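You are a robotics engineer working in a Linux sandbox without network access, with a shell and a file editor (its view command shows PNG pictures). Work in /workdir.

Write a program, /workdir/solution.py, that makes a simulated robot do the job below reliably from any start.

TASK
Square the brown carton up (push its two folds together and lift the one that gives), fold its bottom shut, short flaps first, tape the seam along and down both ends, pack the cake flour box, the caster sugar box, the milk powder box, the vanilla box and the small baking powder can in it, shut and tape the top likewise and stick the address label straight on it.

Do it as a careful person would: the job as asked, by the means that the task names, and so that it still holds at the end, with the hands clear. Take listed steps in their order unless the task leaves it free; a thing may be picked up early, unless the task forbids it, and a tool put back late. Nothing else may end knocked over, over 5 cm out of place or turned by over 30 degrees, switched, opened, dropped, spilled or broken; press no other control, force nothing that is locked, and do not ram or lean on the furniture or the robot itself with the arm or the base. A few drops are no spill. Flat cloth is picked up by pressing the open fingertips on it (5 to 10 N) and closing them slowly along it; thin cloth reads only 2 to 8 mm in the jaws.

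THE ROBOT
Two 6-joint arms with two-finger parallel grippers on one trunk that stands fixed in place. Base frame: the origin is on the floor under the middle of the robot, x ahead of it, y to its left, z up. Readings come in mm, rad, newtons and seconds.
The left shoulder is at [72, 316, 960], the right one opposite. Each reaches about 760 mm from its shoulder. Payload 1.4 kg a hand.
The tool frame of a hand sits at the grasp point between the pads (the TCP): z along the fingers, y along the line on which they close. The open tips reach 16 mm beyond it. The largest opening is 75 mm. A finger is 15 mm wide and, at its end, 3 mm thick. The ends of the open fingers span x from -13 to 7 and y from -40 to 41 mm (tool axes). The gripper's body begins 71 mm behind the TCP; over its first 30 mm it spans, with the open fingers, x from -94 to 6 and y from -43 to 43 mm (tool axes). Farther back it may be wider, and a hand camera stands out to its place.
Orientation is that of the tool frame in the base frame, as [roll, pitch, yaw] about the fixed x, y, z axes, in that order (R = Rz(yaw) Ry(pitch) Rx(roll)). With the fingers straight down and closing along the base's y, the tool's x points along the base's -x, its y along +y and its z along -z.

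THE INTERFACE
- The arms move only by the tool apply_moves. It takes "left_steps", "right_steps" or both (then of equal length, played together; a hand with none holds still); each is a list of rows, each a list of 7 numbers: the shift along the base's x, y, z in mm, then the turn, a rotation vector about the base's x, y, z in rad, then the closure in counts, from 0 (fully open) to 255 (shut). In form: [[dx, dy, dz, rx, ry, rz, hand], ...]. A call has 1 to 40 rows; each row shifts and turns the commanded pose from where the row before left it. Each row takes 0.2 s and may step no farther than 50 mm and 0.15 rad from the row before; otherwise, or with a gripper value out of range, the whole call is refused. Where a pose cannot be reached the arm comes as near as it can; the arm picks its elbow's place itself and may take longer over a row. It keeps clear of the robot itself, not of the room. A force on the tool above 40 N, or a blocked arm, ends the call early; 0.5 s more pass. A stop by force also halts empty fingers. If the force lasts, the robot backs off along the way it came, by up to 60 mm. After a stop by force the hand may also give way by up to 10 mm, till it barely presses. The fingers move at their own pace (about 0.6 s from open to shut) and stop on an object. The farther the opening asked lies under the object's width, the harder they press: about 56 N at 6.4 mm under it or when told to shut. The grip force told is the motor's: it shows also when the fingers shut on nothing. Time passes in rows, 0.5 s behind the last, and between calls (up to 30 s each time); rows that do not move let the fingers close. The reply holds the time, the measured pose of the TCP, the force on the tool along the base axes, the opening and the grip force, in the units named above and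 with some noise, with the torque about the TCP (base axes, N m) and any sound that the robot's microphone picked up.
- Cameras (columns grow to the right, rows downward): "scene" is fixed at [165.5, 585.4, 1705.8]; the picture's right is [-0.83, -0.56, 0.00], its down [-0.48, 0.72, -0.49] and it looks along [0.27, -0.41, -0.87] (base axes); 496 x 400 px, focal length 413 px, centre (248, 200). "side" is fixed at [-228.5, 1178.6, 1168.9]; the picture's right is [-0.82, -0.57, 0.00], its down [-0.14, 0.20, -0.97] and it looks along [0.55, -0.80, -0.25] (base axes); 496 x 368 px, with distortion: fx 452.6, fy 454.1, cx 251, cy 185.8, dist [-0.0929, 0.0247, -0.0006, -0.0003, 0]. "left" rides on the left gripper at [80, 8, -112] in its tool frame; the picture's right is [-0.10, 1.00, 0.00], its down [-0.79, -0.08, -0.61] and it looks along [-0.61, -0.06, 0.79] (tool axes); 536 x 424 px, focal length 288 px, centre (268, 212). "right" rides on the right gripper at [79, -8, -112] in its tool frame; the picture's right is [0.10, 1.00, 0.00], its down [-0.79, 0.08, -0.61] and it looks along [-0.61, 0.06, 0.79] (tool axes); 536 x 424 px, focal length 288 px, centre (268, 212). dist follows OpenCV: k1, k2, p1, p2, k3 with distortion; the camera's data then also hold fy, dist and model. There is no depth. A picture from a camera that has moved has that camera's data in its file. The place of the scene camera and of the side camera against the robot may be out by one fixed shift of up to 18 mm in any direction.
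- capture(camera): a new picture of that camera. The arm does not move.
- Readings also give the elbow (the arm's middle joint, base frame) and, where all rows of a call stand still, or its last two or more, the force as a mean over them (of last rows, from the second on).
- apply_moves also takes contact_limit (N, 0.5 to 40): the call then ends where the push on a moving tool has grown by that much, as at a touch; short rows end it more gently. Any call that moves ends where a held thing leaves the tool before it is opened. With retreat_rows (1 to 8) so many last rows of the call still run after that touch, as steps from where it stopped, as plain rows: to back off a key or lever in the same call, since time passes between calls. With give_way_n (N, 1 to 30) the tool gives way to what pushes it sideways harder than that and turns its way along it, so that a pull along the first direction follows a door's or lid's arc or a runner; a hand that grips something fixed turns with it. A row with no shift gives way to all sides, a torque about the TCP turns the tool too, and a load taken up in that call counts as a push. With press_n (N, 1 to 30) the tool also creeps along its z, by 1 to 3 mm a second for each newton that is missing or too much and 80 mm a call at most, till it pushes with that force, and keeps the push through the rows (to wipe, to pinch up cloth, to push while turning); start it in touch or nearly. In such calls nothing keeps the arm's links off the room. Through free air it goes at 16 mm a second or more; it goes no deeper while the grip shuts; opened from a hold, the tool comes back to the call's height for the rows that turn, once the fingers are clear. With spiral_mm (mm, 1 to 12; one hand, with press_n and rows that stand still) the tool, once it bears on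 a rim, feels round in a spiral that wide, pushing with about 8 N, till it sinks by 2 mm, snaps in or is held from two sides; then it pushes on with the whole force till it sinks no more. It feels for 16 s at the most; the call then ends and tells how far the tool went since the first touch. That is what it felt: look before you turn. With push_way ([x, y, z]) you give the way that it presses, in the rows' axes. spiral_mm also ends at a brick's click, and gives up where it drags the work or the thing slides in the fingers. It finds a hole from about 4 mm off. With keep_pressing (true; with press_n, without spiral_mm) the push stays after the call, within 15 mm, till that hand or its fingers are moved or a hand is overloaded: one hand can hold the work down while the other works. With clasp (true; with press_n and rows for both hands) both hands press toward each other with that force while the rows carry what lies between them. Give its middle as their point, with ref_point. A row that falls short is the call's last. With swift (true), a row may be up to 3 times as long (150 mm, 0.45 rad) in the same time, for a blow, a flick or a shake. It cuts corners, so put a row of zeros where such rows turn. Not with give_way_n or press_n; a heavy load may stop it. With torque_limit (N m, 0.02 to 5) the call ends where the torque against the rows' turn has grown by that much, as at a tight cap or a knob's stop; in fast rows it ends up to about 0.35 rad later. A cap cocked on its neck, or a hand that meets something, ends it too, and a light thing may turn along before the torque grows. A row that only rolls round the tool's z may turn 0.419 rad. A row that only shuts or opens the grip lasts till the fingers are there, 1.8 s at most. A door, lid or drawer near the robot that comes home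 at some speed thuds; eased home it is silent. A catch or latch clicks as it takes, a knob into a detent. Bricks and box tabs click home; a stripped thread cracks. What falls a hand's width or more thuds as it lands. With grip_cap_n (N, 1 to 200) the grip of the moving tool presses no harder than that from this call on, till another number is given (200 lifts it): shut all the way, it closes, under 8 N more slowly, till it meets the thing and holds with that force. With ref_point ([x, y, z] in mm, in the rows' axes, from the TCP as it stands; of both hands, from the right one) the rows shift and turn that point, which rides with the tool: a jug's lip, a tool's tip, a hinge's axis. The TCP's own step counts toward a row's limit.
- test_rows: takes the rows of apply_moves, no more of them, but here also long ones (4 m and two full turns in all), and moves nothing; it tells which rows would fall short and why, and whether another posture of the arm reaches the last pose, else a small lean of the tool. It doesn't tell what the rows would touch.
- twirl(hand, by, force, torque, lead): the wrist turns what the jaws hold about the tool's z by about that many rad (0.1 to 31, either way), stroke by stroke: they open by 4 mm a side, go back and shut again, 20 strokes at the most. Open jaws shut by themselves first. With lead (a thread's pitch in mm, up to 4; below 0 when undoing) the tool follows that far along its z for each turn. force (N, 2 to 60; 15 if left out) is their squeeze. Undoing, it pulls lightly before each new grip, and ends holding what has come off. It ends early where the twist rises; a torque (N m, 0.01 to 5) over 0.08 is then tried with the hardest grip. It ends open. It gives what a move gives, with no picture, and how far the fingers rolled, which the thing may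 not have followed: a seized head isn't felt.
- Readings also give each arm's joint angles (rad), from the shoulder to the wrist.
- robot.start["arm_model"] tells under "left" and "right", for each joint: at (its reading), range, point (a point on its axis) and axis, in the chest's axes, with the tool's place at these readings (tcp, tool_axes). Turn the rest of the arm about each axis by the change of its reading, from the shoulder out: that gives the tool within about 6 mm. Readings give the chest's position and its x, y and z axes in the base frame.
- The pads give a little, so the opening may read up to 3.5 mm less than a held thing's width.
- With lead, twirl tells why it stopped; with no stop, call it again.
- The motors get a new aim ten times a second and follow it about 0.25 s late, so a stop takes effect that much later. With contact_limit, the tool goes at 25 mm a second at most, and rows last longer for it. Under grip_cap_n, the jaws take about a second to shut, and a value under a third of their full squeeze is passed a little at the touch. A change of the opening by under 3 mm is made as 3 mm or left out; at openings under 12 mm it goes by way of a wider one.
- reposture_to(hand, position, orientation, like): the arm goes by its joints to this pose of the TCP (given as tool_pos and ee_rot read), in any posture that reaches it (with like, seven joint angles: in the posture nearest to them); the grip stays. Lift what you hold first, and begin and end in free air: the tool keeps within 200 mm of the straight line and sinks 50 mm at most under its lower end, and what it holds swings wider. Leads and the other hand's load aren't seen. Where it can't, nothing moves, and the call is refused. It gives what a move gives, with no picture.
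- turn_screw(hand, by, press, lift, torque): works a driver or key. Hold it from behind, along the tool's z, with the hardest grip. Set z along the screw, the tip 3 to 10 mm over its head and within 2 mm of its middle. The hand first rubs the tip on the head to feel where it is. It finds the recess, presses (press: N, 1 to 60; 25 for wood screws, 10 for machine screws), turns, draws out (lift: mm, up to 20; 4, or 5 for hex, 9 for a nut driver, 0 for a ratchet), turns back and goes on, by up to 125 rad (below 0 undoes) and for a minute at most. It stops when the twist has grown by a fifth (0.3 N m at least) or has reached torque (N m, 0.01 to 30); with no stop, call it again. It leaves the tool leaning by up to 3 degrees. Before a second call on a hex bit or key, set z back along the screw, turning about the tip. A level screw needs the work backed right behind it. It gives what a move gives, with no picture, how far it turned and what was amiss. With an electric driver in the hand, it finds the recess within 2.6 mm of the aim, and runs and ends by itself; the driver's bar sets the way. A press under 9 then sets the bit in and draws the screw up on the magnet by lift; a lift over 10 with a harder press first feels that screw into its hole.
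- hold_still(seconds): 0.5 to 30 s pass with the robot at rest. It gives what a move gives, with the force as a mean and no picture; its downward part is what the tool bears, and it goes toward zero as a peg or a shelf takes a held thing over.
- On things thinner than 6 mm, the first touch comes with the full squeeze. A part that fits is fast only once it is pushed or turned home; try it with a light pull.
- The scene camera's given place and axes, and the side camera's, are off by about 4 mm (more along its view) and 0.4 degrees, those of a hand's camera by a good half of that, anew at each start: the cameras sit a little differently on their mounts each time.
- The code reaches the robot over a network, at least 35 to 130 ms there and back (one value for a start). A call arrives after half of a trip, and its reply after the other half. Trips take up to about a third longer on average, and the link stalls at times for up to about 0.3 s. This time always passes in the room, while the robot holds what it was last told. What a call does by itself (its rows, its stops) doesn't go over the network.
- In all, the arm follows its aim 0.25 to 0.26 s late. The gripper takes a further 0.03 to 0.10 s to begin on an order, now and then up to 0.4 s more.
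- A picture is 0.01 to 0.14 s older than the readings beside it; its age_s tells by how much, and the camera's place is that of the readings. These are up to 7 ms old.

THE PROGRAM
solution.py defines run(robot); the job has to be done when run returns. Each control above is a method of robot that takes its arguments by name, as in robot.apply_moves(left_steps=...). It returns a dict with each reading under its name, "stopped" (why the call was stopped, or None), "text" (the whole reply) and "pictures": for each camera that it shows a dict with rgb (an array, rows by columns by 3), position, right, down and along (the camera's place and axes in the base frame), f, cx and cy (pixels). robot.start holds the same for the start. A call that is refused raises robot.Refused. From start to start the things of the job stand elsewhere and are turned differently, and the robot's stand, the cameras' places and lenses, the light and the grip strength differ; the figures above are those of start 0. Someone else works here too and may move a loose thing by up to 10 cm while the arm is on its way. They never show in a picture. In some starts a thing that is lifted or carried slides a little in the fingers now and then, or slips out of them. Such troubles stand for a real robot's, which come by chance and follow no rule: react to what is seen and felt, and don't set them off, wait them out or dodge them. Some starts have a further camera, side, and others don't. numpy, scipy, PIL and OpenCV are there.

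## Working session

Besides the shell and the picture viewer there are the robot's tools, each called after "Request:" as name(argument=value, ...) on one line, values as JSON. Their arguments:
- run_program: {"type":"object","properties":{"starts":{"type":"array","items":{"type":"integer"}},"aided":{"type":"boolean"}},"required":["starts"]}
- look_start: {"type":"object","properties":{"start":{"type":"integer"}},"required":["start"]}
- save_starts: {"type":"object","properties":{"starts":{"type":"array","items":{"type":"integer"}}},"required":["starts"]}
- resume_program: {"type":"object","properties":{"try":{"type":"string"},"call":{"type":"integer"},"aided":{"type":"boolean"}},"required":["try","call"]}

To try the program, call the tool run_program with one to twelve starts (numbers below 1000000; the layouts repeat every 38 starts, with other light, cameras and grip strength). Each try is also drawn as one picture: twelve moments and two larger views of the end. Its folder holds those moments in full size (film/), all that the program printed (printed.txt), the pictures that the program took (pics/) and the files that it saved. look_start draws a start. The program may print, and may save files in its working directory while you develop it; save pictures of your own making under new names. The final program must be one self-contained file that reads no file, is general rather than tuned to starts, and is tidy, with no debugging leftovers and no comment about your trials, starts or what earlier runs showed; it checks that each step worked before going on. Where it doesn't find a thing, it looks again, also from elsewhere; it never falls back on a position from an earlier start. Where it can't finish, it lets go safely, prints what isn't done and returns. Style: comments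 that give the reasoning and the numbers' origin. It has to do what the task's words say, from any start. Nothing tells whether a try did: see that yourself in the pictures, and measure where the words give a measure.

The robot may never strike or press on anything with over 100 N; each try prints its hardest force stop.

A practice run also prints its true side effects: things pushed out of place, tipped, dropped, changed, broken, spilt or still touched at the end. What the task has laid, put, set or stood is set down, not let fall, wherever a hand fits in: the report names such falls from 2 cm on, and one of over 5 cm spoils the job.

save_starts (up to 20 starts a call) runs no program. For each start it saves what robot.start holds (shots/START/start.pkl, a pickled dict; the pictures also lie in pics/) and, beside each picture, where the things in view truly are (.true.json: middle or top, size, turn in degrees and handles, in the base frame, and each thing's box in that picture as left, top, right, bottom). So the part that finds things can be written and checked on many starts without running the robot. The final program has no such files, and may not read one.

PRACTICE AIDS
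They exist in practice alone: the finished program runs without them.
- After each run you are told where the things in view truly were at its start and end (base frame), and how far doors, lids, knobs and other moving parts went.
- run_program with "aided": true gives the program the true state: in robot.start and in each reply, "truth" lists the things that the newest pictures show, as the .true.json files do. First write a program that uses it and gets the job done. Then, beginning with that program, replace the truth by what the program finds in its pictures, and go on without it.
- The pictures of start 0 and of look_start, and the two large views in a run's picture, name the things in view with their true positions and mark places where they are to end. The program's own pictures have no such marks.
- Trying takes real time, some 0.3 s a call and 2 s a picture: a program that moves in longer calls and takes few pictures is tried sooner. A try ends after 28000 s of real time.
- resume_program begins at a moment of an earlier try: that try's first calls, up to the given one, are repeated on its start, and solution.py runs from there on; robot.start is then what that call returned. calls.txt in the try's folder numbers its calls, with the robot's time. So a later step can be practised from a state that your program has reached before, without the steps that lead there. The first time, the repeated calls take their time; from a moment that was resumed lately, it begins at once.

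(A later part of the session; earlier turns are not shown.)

```bash
cd /workdir && cat src/b_room.py src/d_carton.py src/e_things.py src/f_poses.py
```

```text
# ----------------------------------------------------------------------------------------------
# Keeping clear: the things are boxes, and an arm is a cloud of points and balls.
# ----------------------------------------------------------------------------------------------
TABLE = 740.0


class Box:
    def __init__(self, p, R, size):
        self.p, self.R, self.size = np.asarray(p, float), R, np.asarray(size, float)

    def corners(self):
        return self.p + (np.array(list(product((-0.5, 0.5), repeat=3))) * self.size) @ self.R.T


def gaps(balls, boxes):
    """The least distance from balls (x, y, z, radius) to each box; below zero they are inside."""
    axes = np.array([box.R for box in boxes])
    local = balls[:, :3] @ axes - np.einsum("bi,bij->bj", np.array([box.p for box in boxes]), axes)[:, None]
    over = np.abs(local) - np.array([box.size for box in boxes])[:, None] / 2
    return (np.linalg.norm(np.maximum(over, 0), axis=2) + np.minimum(over.max(2), 0) - balls[:, 3]).min(1)


def apartness(a, b):
    return (cdist(a[:, :3], b[:, :3]) - a[:, 3:] - b[:, 3]).min()


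def carried(balls, p, R):
    return np.column_stack([p + balls[:, :3] @ R.T, balls[:, 3]])


def rod(a, b, radius, count):
    return np.column_stack([np.linspace(a, b, count), np.full(count, radius)])


# The gripper in tool axes, as stated and as measured in the scene camera's pictures: a finger is a
# wedge from its 20 x 3 mm end to its 110 x 25 mm root; behind come rail, motor and camera.
FINGER = np.vstack([rod((x0, y0, 16), (x1, y1, -58), 0, 8) for y0, y1 in ((0, 0), (3, 25))
                    for x0, x1 in zip(np.linspace(-13, 7, 5), np.linspace(-107, 7, 5))])
HAND_BODY = np.vstack([rod((x, -33, -75), (x, 33, -75), 12, 5) for x in np.linspace(-88, -6, 5)]
                      + [rod((-44, 0, -110), (-44, 0, -170), 30, 3), rod((-83, 0, -98), (-83, 0, -98), 18, 1),
                         rod((0, 0, -122), (55, 0, -122), 8, 4), rod((82, -8, -123), (82, 8, -123), 21, 2)])


def arm_balls(hand, q, width, held=None):
    """The arm from the elbow on, with what it holds (balls in tool axes)."""
    p, R, points, axes = chain(hand, q)
    finger, normal = FINGER + [0, width / 2, 0, 0], -SIDE[hand] * axes[4]
    on_tool = [finger, finger * [1, -1, 1, 1], HAND_BODY] + ([] if held is None else [held])
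    knuckle = points[3] - 40 * normal
    return np.vstack([carried(np.vstack(on_tool), p, R), rod(points[4] - 70 * normal, points[4] - 40 * normal, 32, 2),
                      rod(knuckle - 14 * axes[3], knuckle + 14 * axes[3], 35, 2), rod(points[2], points[3], 30, 8)])


class Room:
    """The things round the arms, each a list of boxes under its name."""

    def __init__(self):
        square = np.eye(3)
        self.things = {"table": [Box((700, 0, TABLE - 50), square, (1060, 1800, 100))],
                       "robot": [Box((34, 0, 830), square, (268, 840, 66)), Box((0, 0, 1300), square, (70, 70, 900))]}

    def boxes(self, but=()):
        return [box for name, boxes in self.things.items() if name not in but for box in boxes]

    def clearance(self, balls, others=None, but=()):
        least = gaps(balls, self.boxes(but)).min()
        if others is not None:
            least = min(least, apartness(balls, others))
        return least

    def route(self, arm, goal, others, margin=24.0):
        """Postures that take an arm to a goal with the margin kept, save near ends that have less.

        The shortest way over a net of postures is tried, and where it fails that link is struck out.
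        """
        hand, width = arm.hand, max(arm.width, 75 * (1 - arm.grip / 255))

        def free(q):
            return self.clearance(arm_balls(hand, q, width, arm.held), others)

        ends = [joints_for(hand, *pose[:2])[0] for pose in (arm.aim, goal)]
        allowed = [(pose, free(q)) for pose, q in zip((arm.aim, goal), ends)]

        def fine(q):
            here = pose_at(hand, q)
            return free(q) >= min(margin, *(have - 2 + 0.2 * np.linalg.norm(here[0] - pose[0]) for pose, have in allowed))

        def steps(a, b):
            count = int(np.abs((b - a) * JOINT_LEVER).sum() / 22) + 1
            return [a + (b - a) * (k + 1) / count for k in range(count)]

        dice, nodes, verdicts = np.random.default_rng(0), list(ends), {}
        for spread in (0, 0.12, 0.25, 0.4, 0.5):
            if spread:
                near = [joints_for(hand, p + far * way, R)[0] for p, R in (arm.aim[:2], goal[:2]) for far in (250 * spread, 500 * spread)
                        for way in (Z, -R[:, 2], unit(Z - R[:, 2]), SIDE[hand] * Y, -X)]
                near += [ends[0] + dice.uniform(-0.1, 1.1) * (ends[1] - ends[0]) + dice.normal(0, spread, 6) for _ in range(50)]
                nodes += [q for q in np.clip(near, *(JOINT_RANGE + [0.06, -0.06]).T)
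                          if joints_for(hand, *pose_at(hand, q))[1] > 0.03 and fine(q)]
            lengths = cdist(np.array(nodes) * JOINT_LEVER, np.array(nodes) * JOINT_LEVER) + 40
            for _ in range(120):
                for (i, j), good in verdicts.items():
                    lengths[i, j] *= good
                before = dijkstra(lengths, indices=0, return_predecessors=True)[1]
                if before[1] < 0:
                    break
                way = [1]
                while way[0] != 0:
                    way.insert(0, before[way[0]])
                for i, j in zip(way, way[1:]):
                    if (i, j) not in verdicts:
                        between_them = steps(nodes[i], nodes[j])
                        verdicts[i, j] = verdicts[j, i] = all(map(fine, between_them[1::2] + between_them[::2]))
                    if not verdicts[i, j]:
                        break
                else:
                    return [nodes[i] for i in way]
        raise Trouble(f"the {hand} arm finds no free way to {np.round(goal[0])}")
# ----------------------------------------------------------------------------------------------
# The carton: four walls round a parallelogram, and eight flaps. Sizes as measured in pictures.
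# ----------------------------------------------------------------------------------------------
LONG, WIDE, HIGH, FLAP, CARD = 220.0, 150.0, 101.0, 75.0, 3.5
UP, DOWN = 1, -1
NEAR, FAR = "near", "far"
WALLS = (LEFT, RIGHT, NEAR, FAR)
OUTWARD = {LEFT: 1, RIGHT: -1, NEAR: 1, FAR: -1}
OPPOSITE = {**OTHER, NEAR: FAR, FAR: NEAR}
FLAPS = list(product((UP, DOWN), WALLS))


class Carton(Thing):
    """Middle p, and axes R: along the seam to the left, toward the robot, and up to the end being worked on.

    skew is the angle by which the end walls have risen from flat (90 degrees: square), and flaps
    holds how far each (end, wall) flap is folded in (90 degrees: shut).
    """

    def __init__(self, p, R, skew=90.0, flaps=None):
        self.p, self.R, self.skew, self.flaps = p, R, skew, flaps or dict.fromkeys(FLAPS, 0.0)

    along = property(lambda self: unit(self.R[:, 0] * [1, 1, 0]))
    away = property(lambda self: cross(self.along, Z))
    stands = property(lambda self: abs(self.R[2, 2]) > 0.5)
    top = property(lambda self: self.p + (HIGH / 2 + CARD) * Z)

    def changed(self, by):
        """As for any thing; further figures change the skew and then the flaps' angles."""
        by = np.pad(by, (0, 15 - len(by)))
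        return Carton(self.p + by[:3], turned(np.radians(by[3:6])) @ self.R, self.skew + by[6],
                      {key: self.flaps[key] + more for key, more in zip(FLAPS, by[7:])})

    def folded(self, **angles):
        """With the named upper flaps at these angles."""
        return Carton(self.p, self.R, self.skew, {**self.flaps, **{(UP, wall): angle for wall, angle in angles.items()}})

    def put(self, x, y, heading):
        """Slid to this place, with the seam at this azimuth."""
        return self.at(vec(x, y, self.p[2]), rot(Z, heading - azimuth(self.along)) @ self.R)

    def resting(self, gap=0.0):
        """Raised or lowered till its lowest corner is this far over the table."""
        return self.at(self.p + (TABLE + gap - min(box.corners()[:, 2].min() for box in self.boxes())) * Z, self.R)

    def ends_swapped(self):
        """The same carton, with its sides named as after half a turn about the upright."""
        return Carton(self.p, self.R * [-1, -1, 1], self.skew, {(end, wall): self.flaps[end, OPPOSITE[wall]] for end, wall in FLAPS})

    def faces_swapped(self):
        """The same carton, with its sides named as after half a turn about the seam."""
        return Carton(self.p, self.R * [1, -1, -1], 180 - self.skew,
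                      {(end, wall): self.flaps[-end, wall if wall in SIDE else OPPOSITE[wall]] for end, wall in FLAPS})

    def wall(self, name):
        """The middle of a wall's inner face, its outward normal, its direction and its width."""
        (along, toward, up), s = self.R.T, OUTWARD[name]
        across = toward * sind(self.skew) + along * cosd(self.skew)
        if name in SIDE:
            return self.p + s * LONG / 2 * along, s * cross(across, up), across, WIDE
        return self.p + s * WIDE / 2 * across, s * toward, along, LONG

    def flap(self, wall, angle=None, end=UP):
        """The middle of a flap's crease, the way from there to its free edge, and its outward normal."""
        angle = self.flaps[end, wall] if angle is None else angle
        (middle, out, _, _), up = self.wall(wall), end * self.R[:, 2]
        # The short flaps' creases lie one card's thickness farther in, so that the long ones shut over them.
        crease = middle + (HIGH / 2 - CARD * (wall in SIDE)) * up
        return crease, up * cosd(angle) - out * sind(angle), out * cosd(angle) + up * sind(angle)

    def boxes(self):
        """The flaps in the order of FLAPS, then the walls."""
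        panels = []
        for end, wall in FLAPS:
            crease, way, normal = self.flap(wall, end=end)
            width = WIDE - 2 * CARD if wall in SIDE else LONG
            panels.append(Box(crease + FLAP / 2 * way + CARD / 2 * normal, frame(way, y=normal), (width, CARD, FLAP)))
        for middle, out, _, width in map(self.wall, WALLS):
            panels.append(Box(middle + CARD / 2 * out, frame(self.R[:, 2], y=out), (width, CARD, HIGH)))
        return panels

    solids = boxes

    def edges(self):
        return box_edges(self.boxes())

    def matched(self, views, others):
        """Flaps spring back by amounts that differ, so each upper one is tried at all angles near its expected one."""
        if not self.stands:
            return fitted(self, (10, 10, 2 + 4 * abs(sind(2 * self.skew)), 0, 0, 6, 0.1 * (self.skew - 2)), views, others)
        carton, corrected = fitted(self, (8, 8, 2, 0, 0, 4), views, others, (4, 3, 2))
        for k, wall in enumerate(WALLS):
            def score(angle):
                total, seen = support(carton.folded(**{wall: angle}), corrected, others, range(12 * k, 12 * k + 12), 2.0)
                return total - 0.3 * seen
            carton = carton.folded(**{wall: max(np.arange(-44, 105, 4.0), key=score)})
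        return fitted(carton, (5, 5, 2, 0.7, 0.7, 3, 4, 4, 4, 4, 4, 2, 2, 2, 2), views, others, (3, 2, 2, 1.5, 1.2, 1))
# ----------------------------------------------------------------------------------------------
# The other things, with sizes as measured in pictures. All start at the middle of where they may be.
# ----------------------------------------------------------------------------------------------
TRAY_FLOOR, BOARD_TOP = TABLE + 4, TABLE + 8
FLOUR, SUGAR, MILK, VANILLA, CAN = "cake flour box", "caster sugar box", "milk powder box", "vanilla box", "baking powder can"


def block(middle, *size):
    return Box(middle, np.eye(3), size)


def packet(hue, *size):
    """A box on the tray. Its faces bear white labels, so its colour shows near their rims."""
    rim = np.array([(x, y, 0.5) for x, y in product((-0.46, -0.2, 0.2, 0.46), (-0.43, 0.43))]) * size
    return Thing((450, 420, TRAY_FLOOR + size[2] / 2), [block(0 * Z, *size)], paint=(hue, 0.15, rim))


GOODS = {FLOUR: packet(219, 110, 55, 40), SUGAR: packet(341, 90, 50, 35), MILK: packet(135, 70, 45, 30),
         VANILLA: packet(274, 75, 30, 28),
         # Of the can, the borders of the orange on its lid and side show best.
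         CAN: Thing((450, 420, TRAY_FLOOR + 20), (), [(20 * Z, 20.5, 1), (13 * Z, 24.6, -1), (-16 * Z, 24.6, -1)],
                    [block(0 * Z, 50, 50, 40)], (28, 0.42, np.array(list(product((-10, 10), (-10, 10), (-5, 10))))))}
TRAY = Thing((430, 390, TABLE + 6), [block(0 * Z, 220, 320, 12)])
BOARD = Thing((470, -390, TABLE + 4), [block(0 * Z, 340, 280, 8)])
LEAFLET = Thing((660, 60, TABLE), [Box(rot(Y, 30) @ vec(1, 0, 148.5), rot(Y, 30), (2, 420, 297))],
                bulk=[Box(rot(Y, 30) @ vec(20, 0, 148.5), rot(Y, 30), (40, 420, 297))])
TABLE_EDGE = Thing((290, 0, TABLE), [block(0 * Z, 0.2, 900, 0.2)])
FEEDER = Thing((420, -450, BOARD_TOP + 37), [block(0 * Z, 107, 119, 73)])
LABEL = Thing((390, -450, BOARD_TOP + 75), [block(0 * Z, 114, 76, 0.4)])
# The tape gun lies on its side: x from the handle to the roller, z up. Tape runs from the roll over the roller.
ROLL, ROLLER, HANDLE = vec(35.5, 9.3, 0), vec(142, -50, 0), vec(-87.5, -17, 0)
GUN = Thing((480, -300, BOARD_TOP + 29), [block(HANDLE, 127, 21, 28)],
            [(ROLL + 23.7 * Z, 53, 1), (ROLL + 23.7 * Z, 37.4, 1), (ROLLER + 24 * Z, 12, 1)],
            [block(HANDLE, 127, 22, 28), block(ROLL, 100, 100, 58), block(vec(115, -38, 0), 78, 48, 56)],
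            (0, 0.3, np.array([ROLL + vec(x, y, 24) for x, y in product((-18, 18), repeat=2)]
                              + [HANDLE + vec(x, 0, 10) for x in (-50, -17, 17, 50)])))


def flat_carton():
    """The carton as it comes: bottom flaps toward the robot, the end walls risen by 2 degrees."""
    return Carton(vec(450, 20, TABLE + CARD + WIDE / 2 * sind(2)), np.column_stack([Y, -Z, -X]), 2.0)


def bulk_of(things, but):
    return [box for name, thing in things.items() if name != but for box in thing.boxes()]
# ----------------------------------------------------------------------------------------------
# How the hands meet the things. The angles keep the gripper's body and camera off the flaps.
# ----------------------------------------------------------------------------------------------
TIP = vec(-3, 0, 16)       # the middle of the shut fingers' end
TIP_CORNERS = np.array(list(product((-13, 7), (-3, 3), (16.0,))))
TOE = vec(7, 0, 16)        # the end of the fingers' straight side
SOLE = vec(-57, 0, -17)    # the middle of their sloping side, which is 110 mm long


def with_point(p, R, point=TIP):
    """The pose that puts a point of the tool at p."""
    return p - R @ point, R


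def touching(p, normal, R):
    """The pose in which the shut fingers' foremost corner meets, at p, a face with this normal."""
    return with_point(p, R, TIP_CORNERS[np.argmin(TIP_CORNERS @ (normal @ R))])


def shifted(pose, by):
    return pose[0] + by, pose[1]


def backed(pose, by):
    return shifted(pose, -by * pose[1][:, 2])


def leaning(hand, along, lean, tilt):
    """Fingers down and closing along a line, their tips leant inward along it and tilted away from the robot."""
    away = cross(along, Z)
    return rot(along, -tilt) @ rot(away, -SIDE[hand] * lean) @ pointing(0, azimuth(away))


def short_flap_push(carton, hand, angle, tilt, gap=0.0):
    """The fingertip on a short flap, 56 mm from the crease; the hand rights itself as it goes into the carton."""
    crease, way, normal = carton.flap(hand, angle)
    R = leaning(hand, carton.along, np.interp(angle, (-25, 0, 90, 150, 170), (42, 36, 24, 2, -8)), np.interp(angle, (45, 120), (tilt, 10)))
    return with_point(crease + 56 * way + (CARD + gap) * normal - 20 * carton.away, R, TIP - 3 * SIDE[hand] * Y)


def short_flap_splay(carton, hand, angle, tilt, gap=0.0):
    """The fingertip on a short flap's inner face."""
    crease, way, normal = carton.flap(hand, angle)
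    R = leaning(hand, carton.along, np.interp(angle or 0, (-110, 0), (20, 2)), tilt)
    return touching(crease + 56 * way - gap * normal - 15 * (hand == RIGHT) * carton.away, -normal, R)


def flap_pinch(carton, wall, angle, lean, aside, out, bend=0.0):
    """The left jaws round a long flap, aside of its middle and so far out from its crease, leant from its left end."""
    crease, way, normal = carton.flap(wall, angle)
    inward, along = -way * cosd(bend) - normal * sind(bend), carton.R[:, 0]
    return (crease + out * way + CARD / 2 * normal + aside * along,
            frame(inward * cosd(lean) - along * sind(lean), x=along * cosd(lean) + inward * sind(lean)))


def from_the_end(hand, along, lean):
    """Fingers closing across the seam, leant in from the hand's own end of it."""
    return frame(-Z * cosd(lean) - SIDE[hand] * along * sind(lean), x=SIDE[hand] * along)


def sole_down(p, toe_way, lean):
    """The sloping side laid level at p, the tips toward toe_way: a press 110 mm long."""
    return with_point(p, rot(toe_way, -lean) @ frame(toe_way * sind(37) - Z * cosd(37), x=toe_way), SOLE)


def astride(carton, height, lean):
    """The left fingertips to either side of the seam, 25 mm from its left end."""
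    return with_point(carton.top + 85 * carton.along + height * Z, from_the_end(LEFT, carton.along, lean), TOE)


def holding(thing, hold):
    """The tool's pose when it has a thing there; hold is the thing's pose in tool axes."""
    R = thing.R @ hold[1].T
    return thing.p - R @ hold[0], R


def hold_of(thing, pose):
    return pose[1].T @ (thing.p - pose[0]), pose[1].T @ thing.R


def gun_grasp(gun):
    """The handle taken close behind the roll, where the gun droops least, with the camera toward the roller."""
    return gun.p + gun.R @ vec(-42, HANDLE[1], -6), frame(-gun.R[:, 2], x=gun.R[:, 0])


def gun_pivot_grasp(gun):
    """The handle taken the other way round, as the wrist's range allows it where the gun lies."""
    return gun.p + gun.R @ vec(-72, HANDLE[1], 0), gun.R @ pointing(10)


def gun_on(carton, along, height, rake, aside=0.0):
    """The gun with its roller's middle at this place over the seam; with a rake of 0 it points straight down."""
    ahead = -Z * cosd(rake) - carton.along * sind(rake)
    R = np.column_stack([ahead, cross(carton.R[:, 1], ahead), carton.R[:, 1]])
    return GUN.at(carton.top + along * carton.along + height * Z + aside * carton.away - R @ ROLLER, R)


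def end_clasp(hand, p, along, gap, tilt):
    """A fingertip on an end wall, on the line through p."""
    s = SIDE[hand]
    return touching(p + s * (LONG / 2 + CARD + gap) * along, s * along, rot(Z, -s * 12) @ leaning(hand, along, 38, tilt))
```

```bash
cd /workdir && cat src/g_job.py src/h_erect.py
```

```text
# ----------------------------------------------------------------------------------------------
# The job's footing: what is known of the things, where to look from, and where the work is easiest.
# ----------------------------------------------------------------------------------------------
CARTON, TAPE_GUN, ADDRESS, LABEL_FEEDER = "carton", "tape gun", "address label", "label feeder"
PARKED = {hand: (vec(330, 470 * s, 990), pointing(20, 10 * s)) for hand, s in SIDE.items()}
SURE = 0.45      # a merit above what chance gives
EASY = 10.0      # a margin (see Job.ease) that leaves nothing to wish for
ENOUGH = 3.0     # and one that will do
# Changes to a viewpoint that is out of reach: swing round the target, height (degrees), distance, roll.
VIEW_CHANGES = sorted(product((0, 15, -15, 35, -35), (45, 55, 35, 65), (0, -50, 60, -110), (0, 30, -30)),
                      key=lambda c: abs(c[0]) + abs(c[1] - 45) + abs(c[2]) / 5 + abs(c[3]) / 3)


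class Work:
    """Key poses of a piece of work, as stages {hand: pose}, for each of its choices; earlier ones are preferred.

    A stage may name the carton as it then stands, for the hands' bodies to clear. touches names what the fingers may touch.
    """

    def __init__(self, stages, *choices, touches=(), width=8.0):
        self.stages, self.choices, self.touches, self.width = stages, list(product(*choices)), touches, width


class Job(Robot):
    def __init__(self, link):
        super().__init__(link)
        self.things = {}
        self.table_edge = None
        self.gun_home = None     # where the tape gun lay at first
        self.gun_rest = None     # and where it lies between the strips
        self.rigid, self.packed = False, []
        self.hold = None         # the pose, in tool axes, of the gun or the label in the right hand

    carton = property(lambda self: self.things[CARTON])

    def note(self, name, thing):
        self.things[name], self.room.things[name] = thing, thing.boxes()

    def forget(self, name):
        del self.room.things[name]
        return self.things.pop(name)

    def viewpoint(self, hand, target, swing, far, others):
        """A free pose that has the target 20 degrees off the fingers, in the middle of the picture's clear part."""
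        bearing = azimuth(vec(60, 300 * SIDE[hand], 0) - target) + 14 + swing
        for more_swing, height, farther, roll in VIEW_CHANGES:
            way = rot(Z, bearing + more_swing) @ vec(cosd(height), 0, sind(height))
            pose = with_point(target + (far + farther) * way, frame(-way, x=-Z) @ rot(Z, roll) @ rot(Y, 20), vec(80, 8 * SIDE[hand], -112))
            if self.arm[hand].room(pose) > 0.08 and self.room.clearance(arm_balls(hand, joints_for(hand, *pose)[0], 0), others) > 35:
                return pose
        raise Trouble(f"the {hand} camera finds no place to look from")

    def pictures(self, target, hands, swing=0.0, far=400.0):
        goals = {hand: PARKED[hand] for hand in SIDE if self.arm[hand].held is None}
        others = None
        for hand in hands:
            self.arm[hand].grip, goals[hand] = SHUT, self.viewpoint(hand, target, swing, far, others)
            others = self.arm[hand].balls(joints_for(hand, *goals[hand])[0])
        self.travel(goals)
        self.grip({hand: SHUT for hand in hands}, wait=1)
        return [self.look(hand) for hand in hands]

    def locate(self, name, *guesses, hands=SIDE):
        """Find a thing where it is expected; failing that, in any of the guessed states round there, from more sides."""
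        guesses = guesses or (self.things[name],)
        self.note(name, guesses[0])
        hands, others, views = [hand for hand in hands if self.arm[hand].held is None], bulk_of(self.things, name), []
        for swing, far in ((0, 400), (-35, 480), (35, 480)):
            views += self.pictures(guesses[0].p + 20 * Z, hands, swing, far)
            thing, sure = found(guesses[0], views, others, grid(24, 24, 6), range(-12, 13, 3), 2)
            if sure < SURE:
                thing, sure = max((found(guess, views, others, grid(130, 130, 8), range(-48, 49, 4)) for guess in guesses),
                                  key=lambda fit: fit[1])
            if sure >= SURE:
                self.note(name, thing)
                return thing
        raise Trouble(f"the {name} is not to be seen")

    def confirm(self, name, *hands):
        """A last look from close by: someone may have moved the thing while the hands were on their way."""
        others = bulk_of(self.things, name)
        thing, views = fitted(self.things[name], (2, 2, 2, 0, 0, 1), [self.look(hand) for hand in hands], others)
        if merit(thing, views, others) < 0.25:
            raise Trouble(f"the {name} is not where it was")

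    def confirm_hold(self):
        self.look(RIGHT)

    def approach(self, goals, name=CARTON, still=()):
        """Go to the poses from which a step begins; an idle hand keeps out of the way."""
        self.travel({**PARKED, **goals})
        hands = [hand for hand in goals if hand not in still]
        self.settle(*hands, tries=2)
        self.confirm(name, *hands)

    def ease(self, stages, touches=(), width=8.0, floor=-np.inf):
        """The least margin at these stages: in mm to the things, and in hundredths of a radian to the joints' ends."""
        postures = [{hand: joints_for(hand, *stage[hand][:2], self.arm[hand].offset) for hand in SIDE if hand in stage} for stage in stages]
        least, boxes = min(100 * room for posture in postures for _, room in posture.values()), self.room.boxes((CARTON, *touches))
        for stage, posture in zip(stages, postures):
            if least <= floor:
                break
            arms = [arm_balls(hand, q, width) for hand, (q, _) in posture.items()]
            balls = np.vstack(arms)
            least = min(least, gaps(balls, boxes).min())
            if len(arms) == 2:
                least = min(least, apartness(*arms) - 20)    # the robot itself keeps its arms some 20 mm apart
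            if CARTON in stage:
                # The balls enclose the bodies generously, and a flap gives way.
                least = min(least, gaps(balls[balls[:, 3] > 0], stage[CARTON].boxes()).min() + 8)
        return least

    def best_choice(self, work, thing, floor=-np.inf):
        best = floor, work.choices[0]
        for choice in work.choices:
            ease = self.ease(work.stages(thing, *choice), work.touches, work.width, best[0])
            best = max(best, (ease, choice), key=lambda pair: pair[0])
            if ease >= EASY:
                break
        return best

    def choose(self, work, thing=None):
        ease, choice = self.best_choice(work, thing or self.carton)
        if ease < -ENOUGH:
            raise Trouble("the hands have no room for the next step")
        return choice

    def suits(self, works, carton):
        return all(self.best_choice(work, carton, 0)[0] >= ENOUGH for work in works)

    def best_place(self, works, places):
        """Of (carton, cost) pairs, the carton that leaves these works the widest margins."""
        best, chosen = np.exp(ENOUGH / 4), None
        for carton, cost in sorted(places, key=lambda place: place[1]):
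            for work in works:
                if cost < best:
                    cost += np.exp(-min(self.best_choice(work, carton, -4 * np.log(best - cost))[0], 2 * EASY) / 4)
            if cost < best - 1e-6:
                best, chosen = cost, carton
        if chosen is None:
            raise Trouble("there is no place on the table where the arms can do the next steps")
        return chosen

    def standing_place(self, works, carton, headings=range(95, 131, 5)):
        """The best place for the erect carton, all on the table and with room to turn (its corners lie 138 mm out)."""
        places = []
        for x, y in product(range(370, 491, 12), range(-100, 181, 20)):
            gap = self.room.clearance(np.array([[x, y, TABLE + 4, 138]]), but=(CARTON, "table"))
            for heading in headings:
                inside = x - LONG / 2 * abs(cosd(heading)) - WIDE / 2 * sind(heading) - self.table_edge
                way = np.linalg.norm(carton.p[:2] - (x, y)) + 2 * abs(heading - azimuth(carton.along))
                places.append((carton.put(x, y, heading), np.exp(-gap / 8) + np.exp(-(inside + 15) / 8) + way / 3000))
        return self.best_place(works, places)

    def withdraw(self):
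        """Let go of any flap, and back off whichever way is the freest."""
        for hand, arm in self.arm.items():
            arm.push = 0 * Z
            if self.room.clearance(arm.balls()) < 25:
                if arm.held is None:
                    self.grip({hand: jaws(arm.width + 20 * (arm.grip == SHUT and arm.width > 1))})
                back = -arm.aim[1][:, 2]
                ways = [shifted(arm.aim, far * unit(way)) for far in (70, 40, 15) for way in (back, back + Z, Z)]
                self.lead(hand, max(ways, key=lambda pose: min(self.room.clearance(arm.balls(joints_for(hand, *pose)[0])),
                                                               1000 * arm.room(pose))), speed=60)

    def attempt(self, what, step, look_again, done=lambda: False, tries=3):
        """Do a step, which raises Trouble unless it sees its result; after trouble, back off, look and try again."""
        for _ in range(tries):
            try:
                return step()
            except Trouble as trouble:
                print(f"While trying to {what}: {trouble}.")
                self.withdraw()
                look_again()
                if done():
                    return None
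        raise Trouble(f"could not {what}")


def require(good, otherwise):
    if not good:
        raise Trouble(otherwise)


def look_round(job):
    """Calibrate the arms, and find all things on the table."""
    calibration = survey(job)
    seen_by = {hand: [view for view in calibration.views if view.hand == hand] for hand in SIDE}
    middle = [view for view in calibration.views if abs(view.p[1]) < 260]

    heights = {}

    def search(name, thing, views, shifts, turns, least=SURE):
        views, others, heights[name] = list(views), bulk_of(job.things, name), thing.p[2]
        for swing in (0, -40, 40, None):
            guess, sure = found(thing, views, others, shifts, turns)
            if sure >= least:
                return job.note(name, guess)
            require(swing is not None, f"the {name} is not to be seen")
            views += job.pictures(guess.p if swing else thing.p, [LEFT if thing.p[1] > 0 else RIGHT], swing, 480)

    search("leaflet", LEAFLET, middle, grid(160, 180, 8), range(-27, 28, 3))
    search(CARTON, flat_carton(), middle, grid(160, 200, 8), range(-36, 37, 3))
    search("board", BOARD, seen_by[RIGHT], grid(130, 130, 8), range(-24, 25, 3), 0.38)
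    for name in (FLOUR, SUGAR, MILK, VANILLA):
        search(name, GOODS[name], seen_by[LEFT], grid(260, 260, 8), range(0, 180, 10))
    calibration.refine(job.things, heights)
    for arm in job.arm.values():
        arm.aim = arm.pose()
    for name, thing in job.things.items():
        job.note(name, thing)
    search(CAN, GOODS[CAN], seen_by[LEFT], grid(260, 260, 4), [0])
    search("tray", TRAY, seen_by[LEFT], grid(170, 170, 8), range(0, 180, 4))
    board = job.things["board"]
    for name, thing in ((TAPE_GUN, GUN), (ADDRESS, LABEL), (LABEL_FEEDER, FEEDER)):
        search(name, thing.at(vec(*board.p[:2], thing.p[2]), board.R), seen_by[RIGHT], grid(130, 130, 6), range(-12, 13, 3))
    job.gun_home = job.things[TAPE_GUN]

    # The table reaches at least as far as the things on it do, but for a corner that may overhang.
    nearest = min(box.corners()[:, 0].min() for name in (CARTON, "board", "tray") for box in job.things[name].boxes()) + 20
    views = job.pictures(vec(nearest - 50, 0, TABLE), [LEFT], -70, 460) + job.pictures(vec(nearest - 50, 0, TABLE), [RIGHT], 42, 460)
    edge, sure = found(TABLE_EDGE.at(vec(nearest - 70, 0, TABLE), np.eye(3)), views, bulk_of(job.things, None), grid(80, 0, 4), (-2, 0, 2))
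    job.table_edge = edge.p[0] if sure >= SURE else nearest
# ----------------------------------------------------------------------------------------------
# From the flat carton to one that stands square with its bottom up.
# ----------------------------------------------------------------------------------------------
# A fold opens only if it is pushed at its hinge, between the two layers. With the hands leant in by
# 35 degrees, the upper corner of the fingertips is there when the lower one is on the table: at the
# left fold with shut jaws, at the right one, which hovers 5 mm, with the jaws 7 mm open.
FOLD_JAWS = {LEFT: 0, RIGHT: 7}
FOLD_TIP = {hand: TOE - s * (3 + FOLD_JAWS[hand] / 2) * Y for hand, s in SIDE.items()}
CREEP = 10    # seconds in which a crease that is held gives all that it will; it then keeps 0.6 of its angle


def fold_push(carton, hand, p):
    return with_point(p, rot(carton.away, -SIDE[hand] * 35) @ pointing(33, azimuth(carton.away)), FOLD_TIP[hand])


def lying(carton, skew):
    """The carton risen to this skew, with its near wall still where it lies on the table."""
    risen = Carton(carton.p, carton.R, skew, carton.flaps)
    return risen.at(risen.p + carton.wall(NEAR)[0] - risen.wall(NEAR)[0], risen.R)


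def fold(carton, hand, offset):
    """A point on the left or right fold, so far from its middle away from the robot."""
    return carton.wall(NEAR if hand == LEFT else FAR)[0] + SIDE[hand] * LONG / 2 * carton.along + offset * carton.away


def roof_press(carton, skew, tilt, height):
    """The left fingertip on the wall that is uppermost, 70 mm from the right fold."""
    p = fold(lying(carton, skew), RIGHT, 0) + 70 * carton.along + (CARD + height) * Z
    return with_point(p, leaning(LEFT, carton.along, 18, tilt), TOE + 3 * Y)


SQUARE = Work(lambda carton, offset: [{hand: fold_push(carton, hand, fold(lying(carton, skew), hand, offset) + SIDE[hand] * gap * carton.along)
                                       for hand in SIDE} for skew, gap in ((carton.skew, 10), (45, 0), (100, 0))],
              (-25, -10, -38), touches=("table",))
OVERFOLD = Work(lambda carton, tilt: [{LEFT: roof_press(carton, skew, tilt, height)} for skew, height in ((95, 40), (138, 0))], (12, 22, 32))


def open_folds(job):
    """Push the folds together, and lead the right one up along its arc."""
    carton, (offset,) = job.carton, job.choose(SQUARE)
    along, flat = carton.along, carton.skew < 8

    def tip(hand):
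        return job.arm[hand].point(FOLD_TIP[hand])

    def span():
        return np.linalg.norm(tip(LEFT) - tip(RIGHT))

    def go(left, *rights, force=0.0, speed=60):
        for hand, arm in job.arm.items():
            arm.push, arm.touch = -SIDE[hand] * force * unit(left - rights[-1]), FOLD_TIP[hand]
        job.lead_both(*({LEFT: fold_push(carton, LEFT, left), RIGHT: fold_push(carton, RIGHT, p)} for p in rights), speed=speed, wait=1)

    left, right = fold(carton, LEFT, offset) + 9 * along, fold(carton, RIGHT, offset) - 14 * along - 1.3 * Z
    chord = np.linalg.norm(fold(carton, LEFT, 0) - fold(carton, RIGHT, 0))
    for hand, arm in job.arm.items():
        arm.grip = jaws(FOLD_JAWS[hand])
    job.approach({LEFT: fold_push(carton, LEFT, left + 60 * Z), RIGHT: fold_push(carton, RIGHT, right + 60 * Z)})
    go(left + 18 * Z, right + 18 * Z)
    job.settle(*SIDE, tries=2)
    # Touching the table tells its height better than pictures do. The left hand stays on it as a stop.
    go(left - 4 * Z, right - 4 * Z * flat, speed=40)
    left, right[2] = tip(LEFT), tip(RIGHT)[2]
    job.lead(RIGHT, fold_push(carton, RIGHT, right + 2 * Z), speed=30, wait=1)
    job.settle(RIGHT, within=1, tries=2)
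    right += along * ((left - right) @ along - np.sqrt(chord ** 2 - (right - left)[2] ** 2))
    for rise in (2, 4, 6):
        job.lead(RIGHT, fold_push(carton, RIGHT, right + 8 * along + rise * Z), speed=30, wait=1)
        if span() < chord + 4:
            break
    left, right = tip(LEFT), vec(*tip(RIGHT)[:2], right[2])
    for force, sink in ((4, 3), (9, 2)) if flat else ():
        go(left - 3 * Z, right - sink * Z, force=force)
        require(abs(span() - chord) < 6, "the fingers are not on the folds")
    left, right, closed = tip(LEFT), tip(RIGHT), span()
    hinge = right - WIDE * (Z * sind(carton.skew) - along * cosd(carton.skew))
    skew = carton.skew
    # Nearly flat, the folds take 20 N, for want of leverage; then less and less.
    for goal, force in ((4, 15), (9, 20), (24, 16), (45, 6), (70, 3), (100, 3)):
        if goal > skew:
            angles = np.linspace(skew, goal, 2 + int((goal - skew) / 12))[1:]
            go(left - 2 * Z, *(hinge + WIDE * (Z * sind(angle) - along * cosd(angle)) for angle in angles), force=force)
            skew = goal
            if flat and goal <= 24:
                require(span() > closed - 20, "a finger slipped off its fold")
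                require(goal < 24 or span() < closed - 4, "the fold did not give")
    carton = lying(carton, 100)
    job.note(CARTON, carton.at(carton.p + along * ((tip(RIGHT) - fold(carton, RIGHT, 0)) @ along), carton.R))


def square_up(job):
    """Open the carton, and bend it on to its stop at 135 degrees, from where it springs back to square."""
    arrange_flat(job)
    (tilt,) = job.choose(OVERFOLD)
    open_folds(job)
    carton, left, right = job.carton, job.arm[LEFT], job.arm[RIGHT]
    left.push = 0 * Z
    job.shift(LEFT, 15 * carton.along + 25 * Z)
    job.travel({LEFT: roof_press(carton, 100, tilt, 30)}, wait=1)
    job.settle(LEFT, tries=1)
    job.lead(LEFT, roof_press(carton, 100, tilt, -6), speed=50, wait=1)
    right.push = 0 * Z
    job.lead(RIGHT, shifted(right.aim, -25 * carton.along), shifted(right.aim, 40 * Z - 70 * carton.along))
    job.lead(LEFT, *(roof_press(carton, skew, tilt, -5.5) for skew in np.linspace(105, 138, 6)), speed=60, wait=1)
    job.pause(CREEP + 2)
    job.lead(LEFT, *(roof_press(carton, skew, tilt, height) for skew, height in
                     ((130, -4), (122, -3), (115, -3), (108, -2), (101, -1), (95, 0), (95, 40))), speed=70)
    require(is_square(find_lying(job, 92)), "the carton sprang back out of square")


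def is_square(carton):
    return abs(carton.skew - 90) < 10


def find_lying(job, skew):
    return job.locate(CARTON, *(lying(job.carton, guess) for guess in (skew, 2, 20, 40, 60, 78, 92, 108)))


def raising(carton, goal, lean, aside, bend):
    """Stages that stand the lying carton up at the goal, pinched by the flap that is its roof.

    The hand cannot lie level so near the robot: it begins steeper by bend degrees, and the flap bends that much.
    """
    stages, turn = [], azimuth(goal.along) - azimuth(carton.along)
    for pitch, share, gap in ((0, 0, 0), (11, 0, 0), (22, 0, 0), (38, 0, 2), (55, 0.15, 10), (72, 0.5, 18), (90, 1, 22), (90, 1, 3)):
        state = carton.at(carton.p + share * (goal.p - carton.p), rot(Z, share * turn) @ rot(carton.along, pitch) @ carton.R).resting(gap)
        stages.append({LEFT: flap_pinch(state, FAR, None, lean, aside, 59, max(bend - pitch, 0)), CARTON: state})
    return stages


PINCHES = [(lean, aside, bend) for bend in (22, 34) for aside in (-20, -65, 20) for lean in (34, 20, 48)]
PICK_UP = Work(lambda carton, pinch: [{LEFT: shifted(flap_pinch(lying(carton, 90), FAR, 0, *pinch[:2], 59, pinch[2]), by * carton.R[:, 2])}
                                      for by in (0, 45)], PINCHES)


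def set_down(pinches):
    return Work(lambda carton, pinch: [{LEFT: backed(flap_pinch(carton, FAR, 0, *pinch, 59), by), CARTON: carton} for by in (0, 50)],
                dict.fromkeys(pinch[:2] for pinch in pinches))


def upright(carton):
    """The lying carton as it will be when it stands on its top flaps."""
    return Carton(carton.p, np.column_stack([carton.along, -carton.away, Z])).resting()


def stand_up(job):
    carton = job.carton
    pinches = [pinch for pinch in PINCHES if job.ease(PICK_UP.stages(carton, pinch)) > ENOUGH] or job.choose(PICK_UP)
    goal = job.standing_place([set_down(pinches), *SHUTTING, *TAPING], upright(carton))
    stages = raising(carton, goal, *job.choose(Work(lambda state, pinch: raising(state, goal, *pinch), pinches))[0])
    first, *way, last = (stage[LEFT] for stage in stages)
    job.arm[LEFT].grip = jaws(44)
    job.approach({LEFT: shifted(first, 45 * carton.R[:, 2])})
    job.lead(LEFT, first, speed=70, wait=1)
    job.arm[LEFT].grip = SHUT
    job.lead(LEFT, *(shifted(first, height * Z) for height in (0, 4, 10, 16)), *way[:2], speed=80, wait=1)
    job.note(CARTON, stages[-1][CARTON].resting())
    job.lead(LEFT, *way[2:], speed=100, wait=2)
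    # Hanging by one flap, the carton sags by 9 degrees: it lands with the hand turned that much the other way.
    crease, level = stages[-1][CARTON].flap(FAR)[0], rot(goal.along, -9)
    job.lead(LEFT, (crease + level @ (last[0] - crease), level @ last[1]), shifted(last, -4 * Z), speed=30, wait=2)
    job.grip({LEFT: jaws(40)}, wait=3)
    job.lead(LEFT, backed(last, 50))
    job.locate(CARTON)


def flat_press(carton, hand, tilt, height):
    p = carton.p * [1, 1, 0] + SIDE[hand] * 110 * carton.along - 15 * carton.away + (TABLE + 8 + height) * Z
    return touching(p, Z, leaning(hand, carton.along, 25, tilt))


DRAG = Work(lambda carton, tilt: [{hand: flat_press(carton, hand, tilt, height) for hand in SIDE} for height in (0, 40)],
            (20, 32, 44), touches=("table",))


def arrange_flat(job):
    """Where the fingers have no room beside the folds, drag the flat carton by two fingertips to where they have."""
    carton, works = job.carton, [SQUARE, OVERFOLD, PICK_UP]
    if job.suits(works, carton):
        return
    rim = np.array([(x, y, 0, 0.0) for x, y in product(np.linspace(-185, 185, 13), np.linspace(-125, 125, 9)) if abs(x) > 180 or abs(y) > 120])

    def gap(state):
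        axes = np.column_stack([state.along, -state.away, Z])
        return job.room.clearance(carried(rim, vec(*state.p[:2], TABLE + 4), axes), but=(CARTON, "table"))

    places, heading = [], azimuth(carton.along)
    for dx, dy, turn in product(range(-75, 76, 15), range(-60, 61, 12), range(-28, 29, 7)):
        state = carton.put(carton.p[0] + dx, carton.p[1] + dy, heading + turn)
        if gap(state) > 4 and gap(carton.put(*(state.p + carton.p)[:2] / 2, heading + turn / 2)) > min(4, gap(carton)) - 2:
            places.append((state, (np.hypot(dx, dy) + 2 * abs(turn)) / 1500 + np.exp((job.table_edge + 100 - state.p[0]) / 8)))
    goal = job.best_place(works, places)
    (tilt,) = job.choose(Work(lambda state, tilt: DRAG.stages(state, tilt) + DRAG.stages(goal, tilt), (20, 32, 44), touches=("table",)))

    def stage(state, height, force):
        # The card slides on the table at 0.3 of the load; the rubber tips hold on it at more.
        drag = 0.3 * force * (state is goal) * (goal.p - carton.p) / (np.linalg.norm(goal.p - carton.p) + 10)
        return {hand: (*flat_press(state, hand, tilt, height), drag - force * Z) for hand in SIDE}

    for arm in job.arm.values():
        arm.grip, arm.touch = SHUT, TIP
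    job.approach({hand: flat_press(carton, hand, tilt, 40) for hand in SIDE})
    job.lead_both(stage(carton, 0, 0), stage(carton, -3, 3), speed=40, wait=1)
    job.lead_both(stage(goal, -3, 3), speed=40, wait=2)
    job.lead_both(stage(goal, 5, 0), stage(goal, 40, 0), speed=80)
    job.note(CARTON, goal)
    find_lying(job, carton.skew)
```

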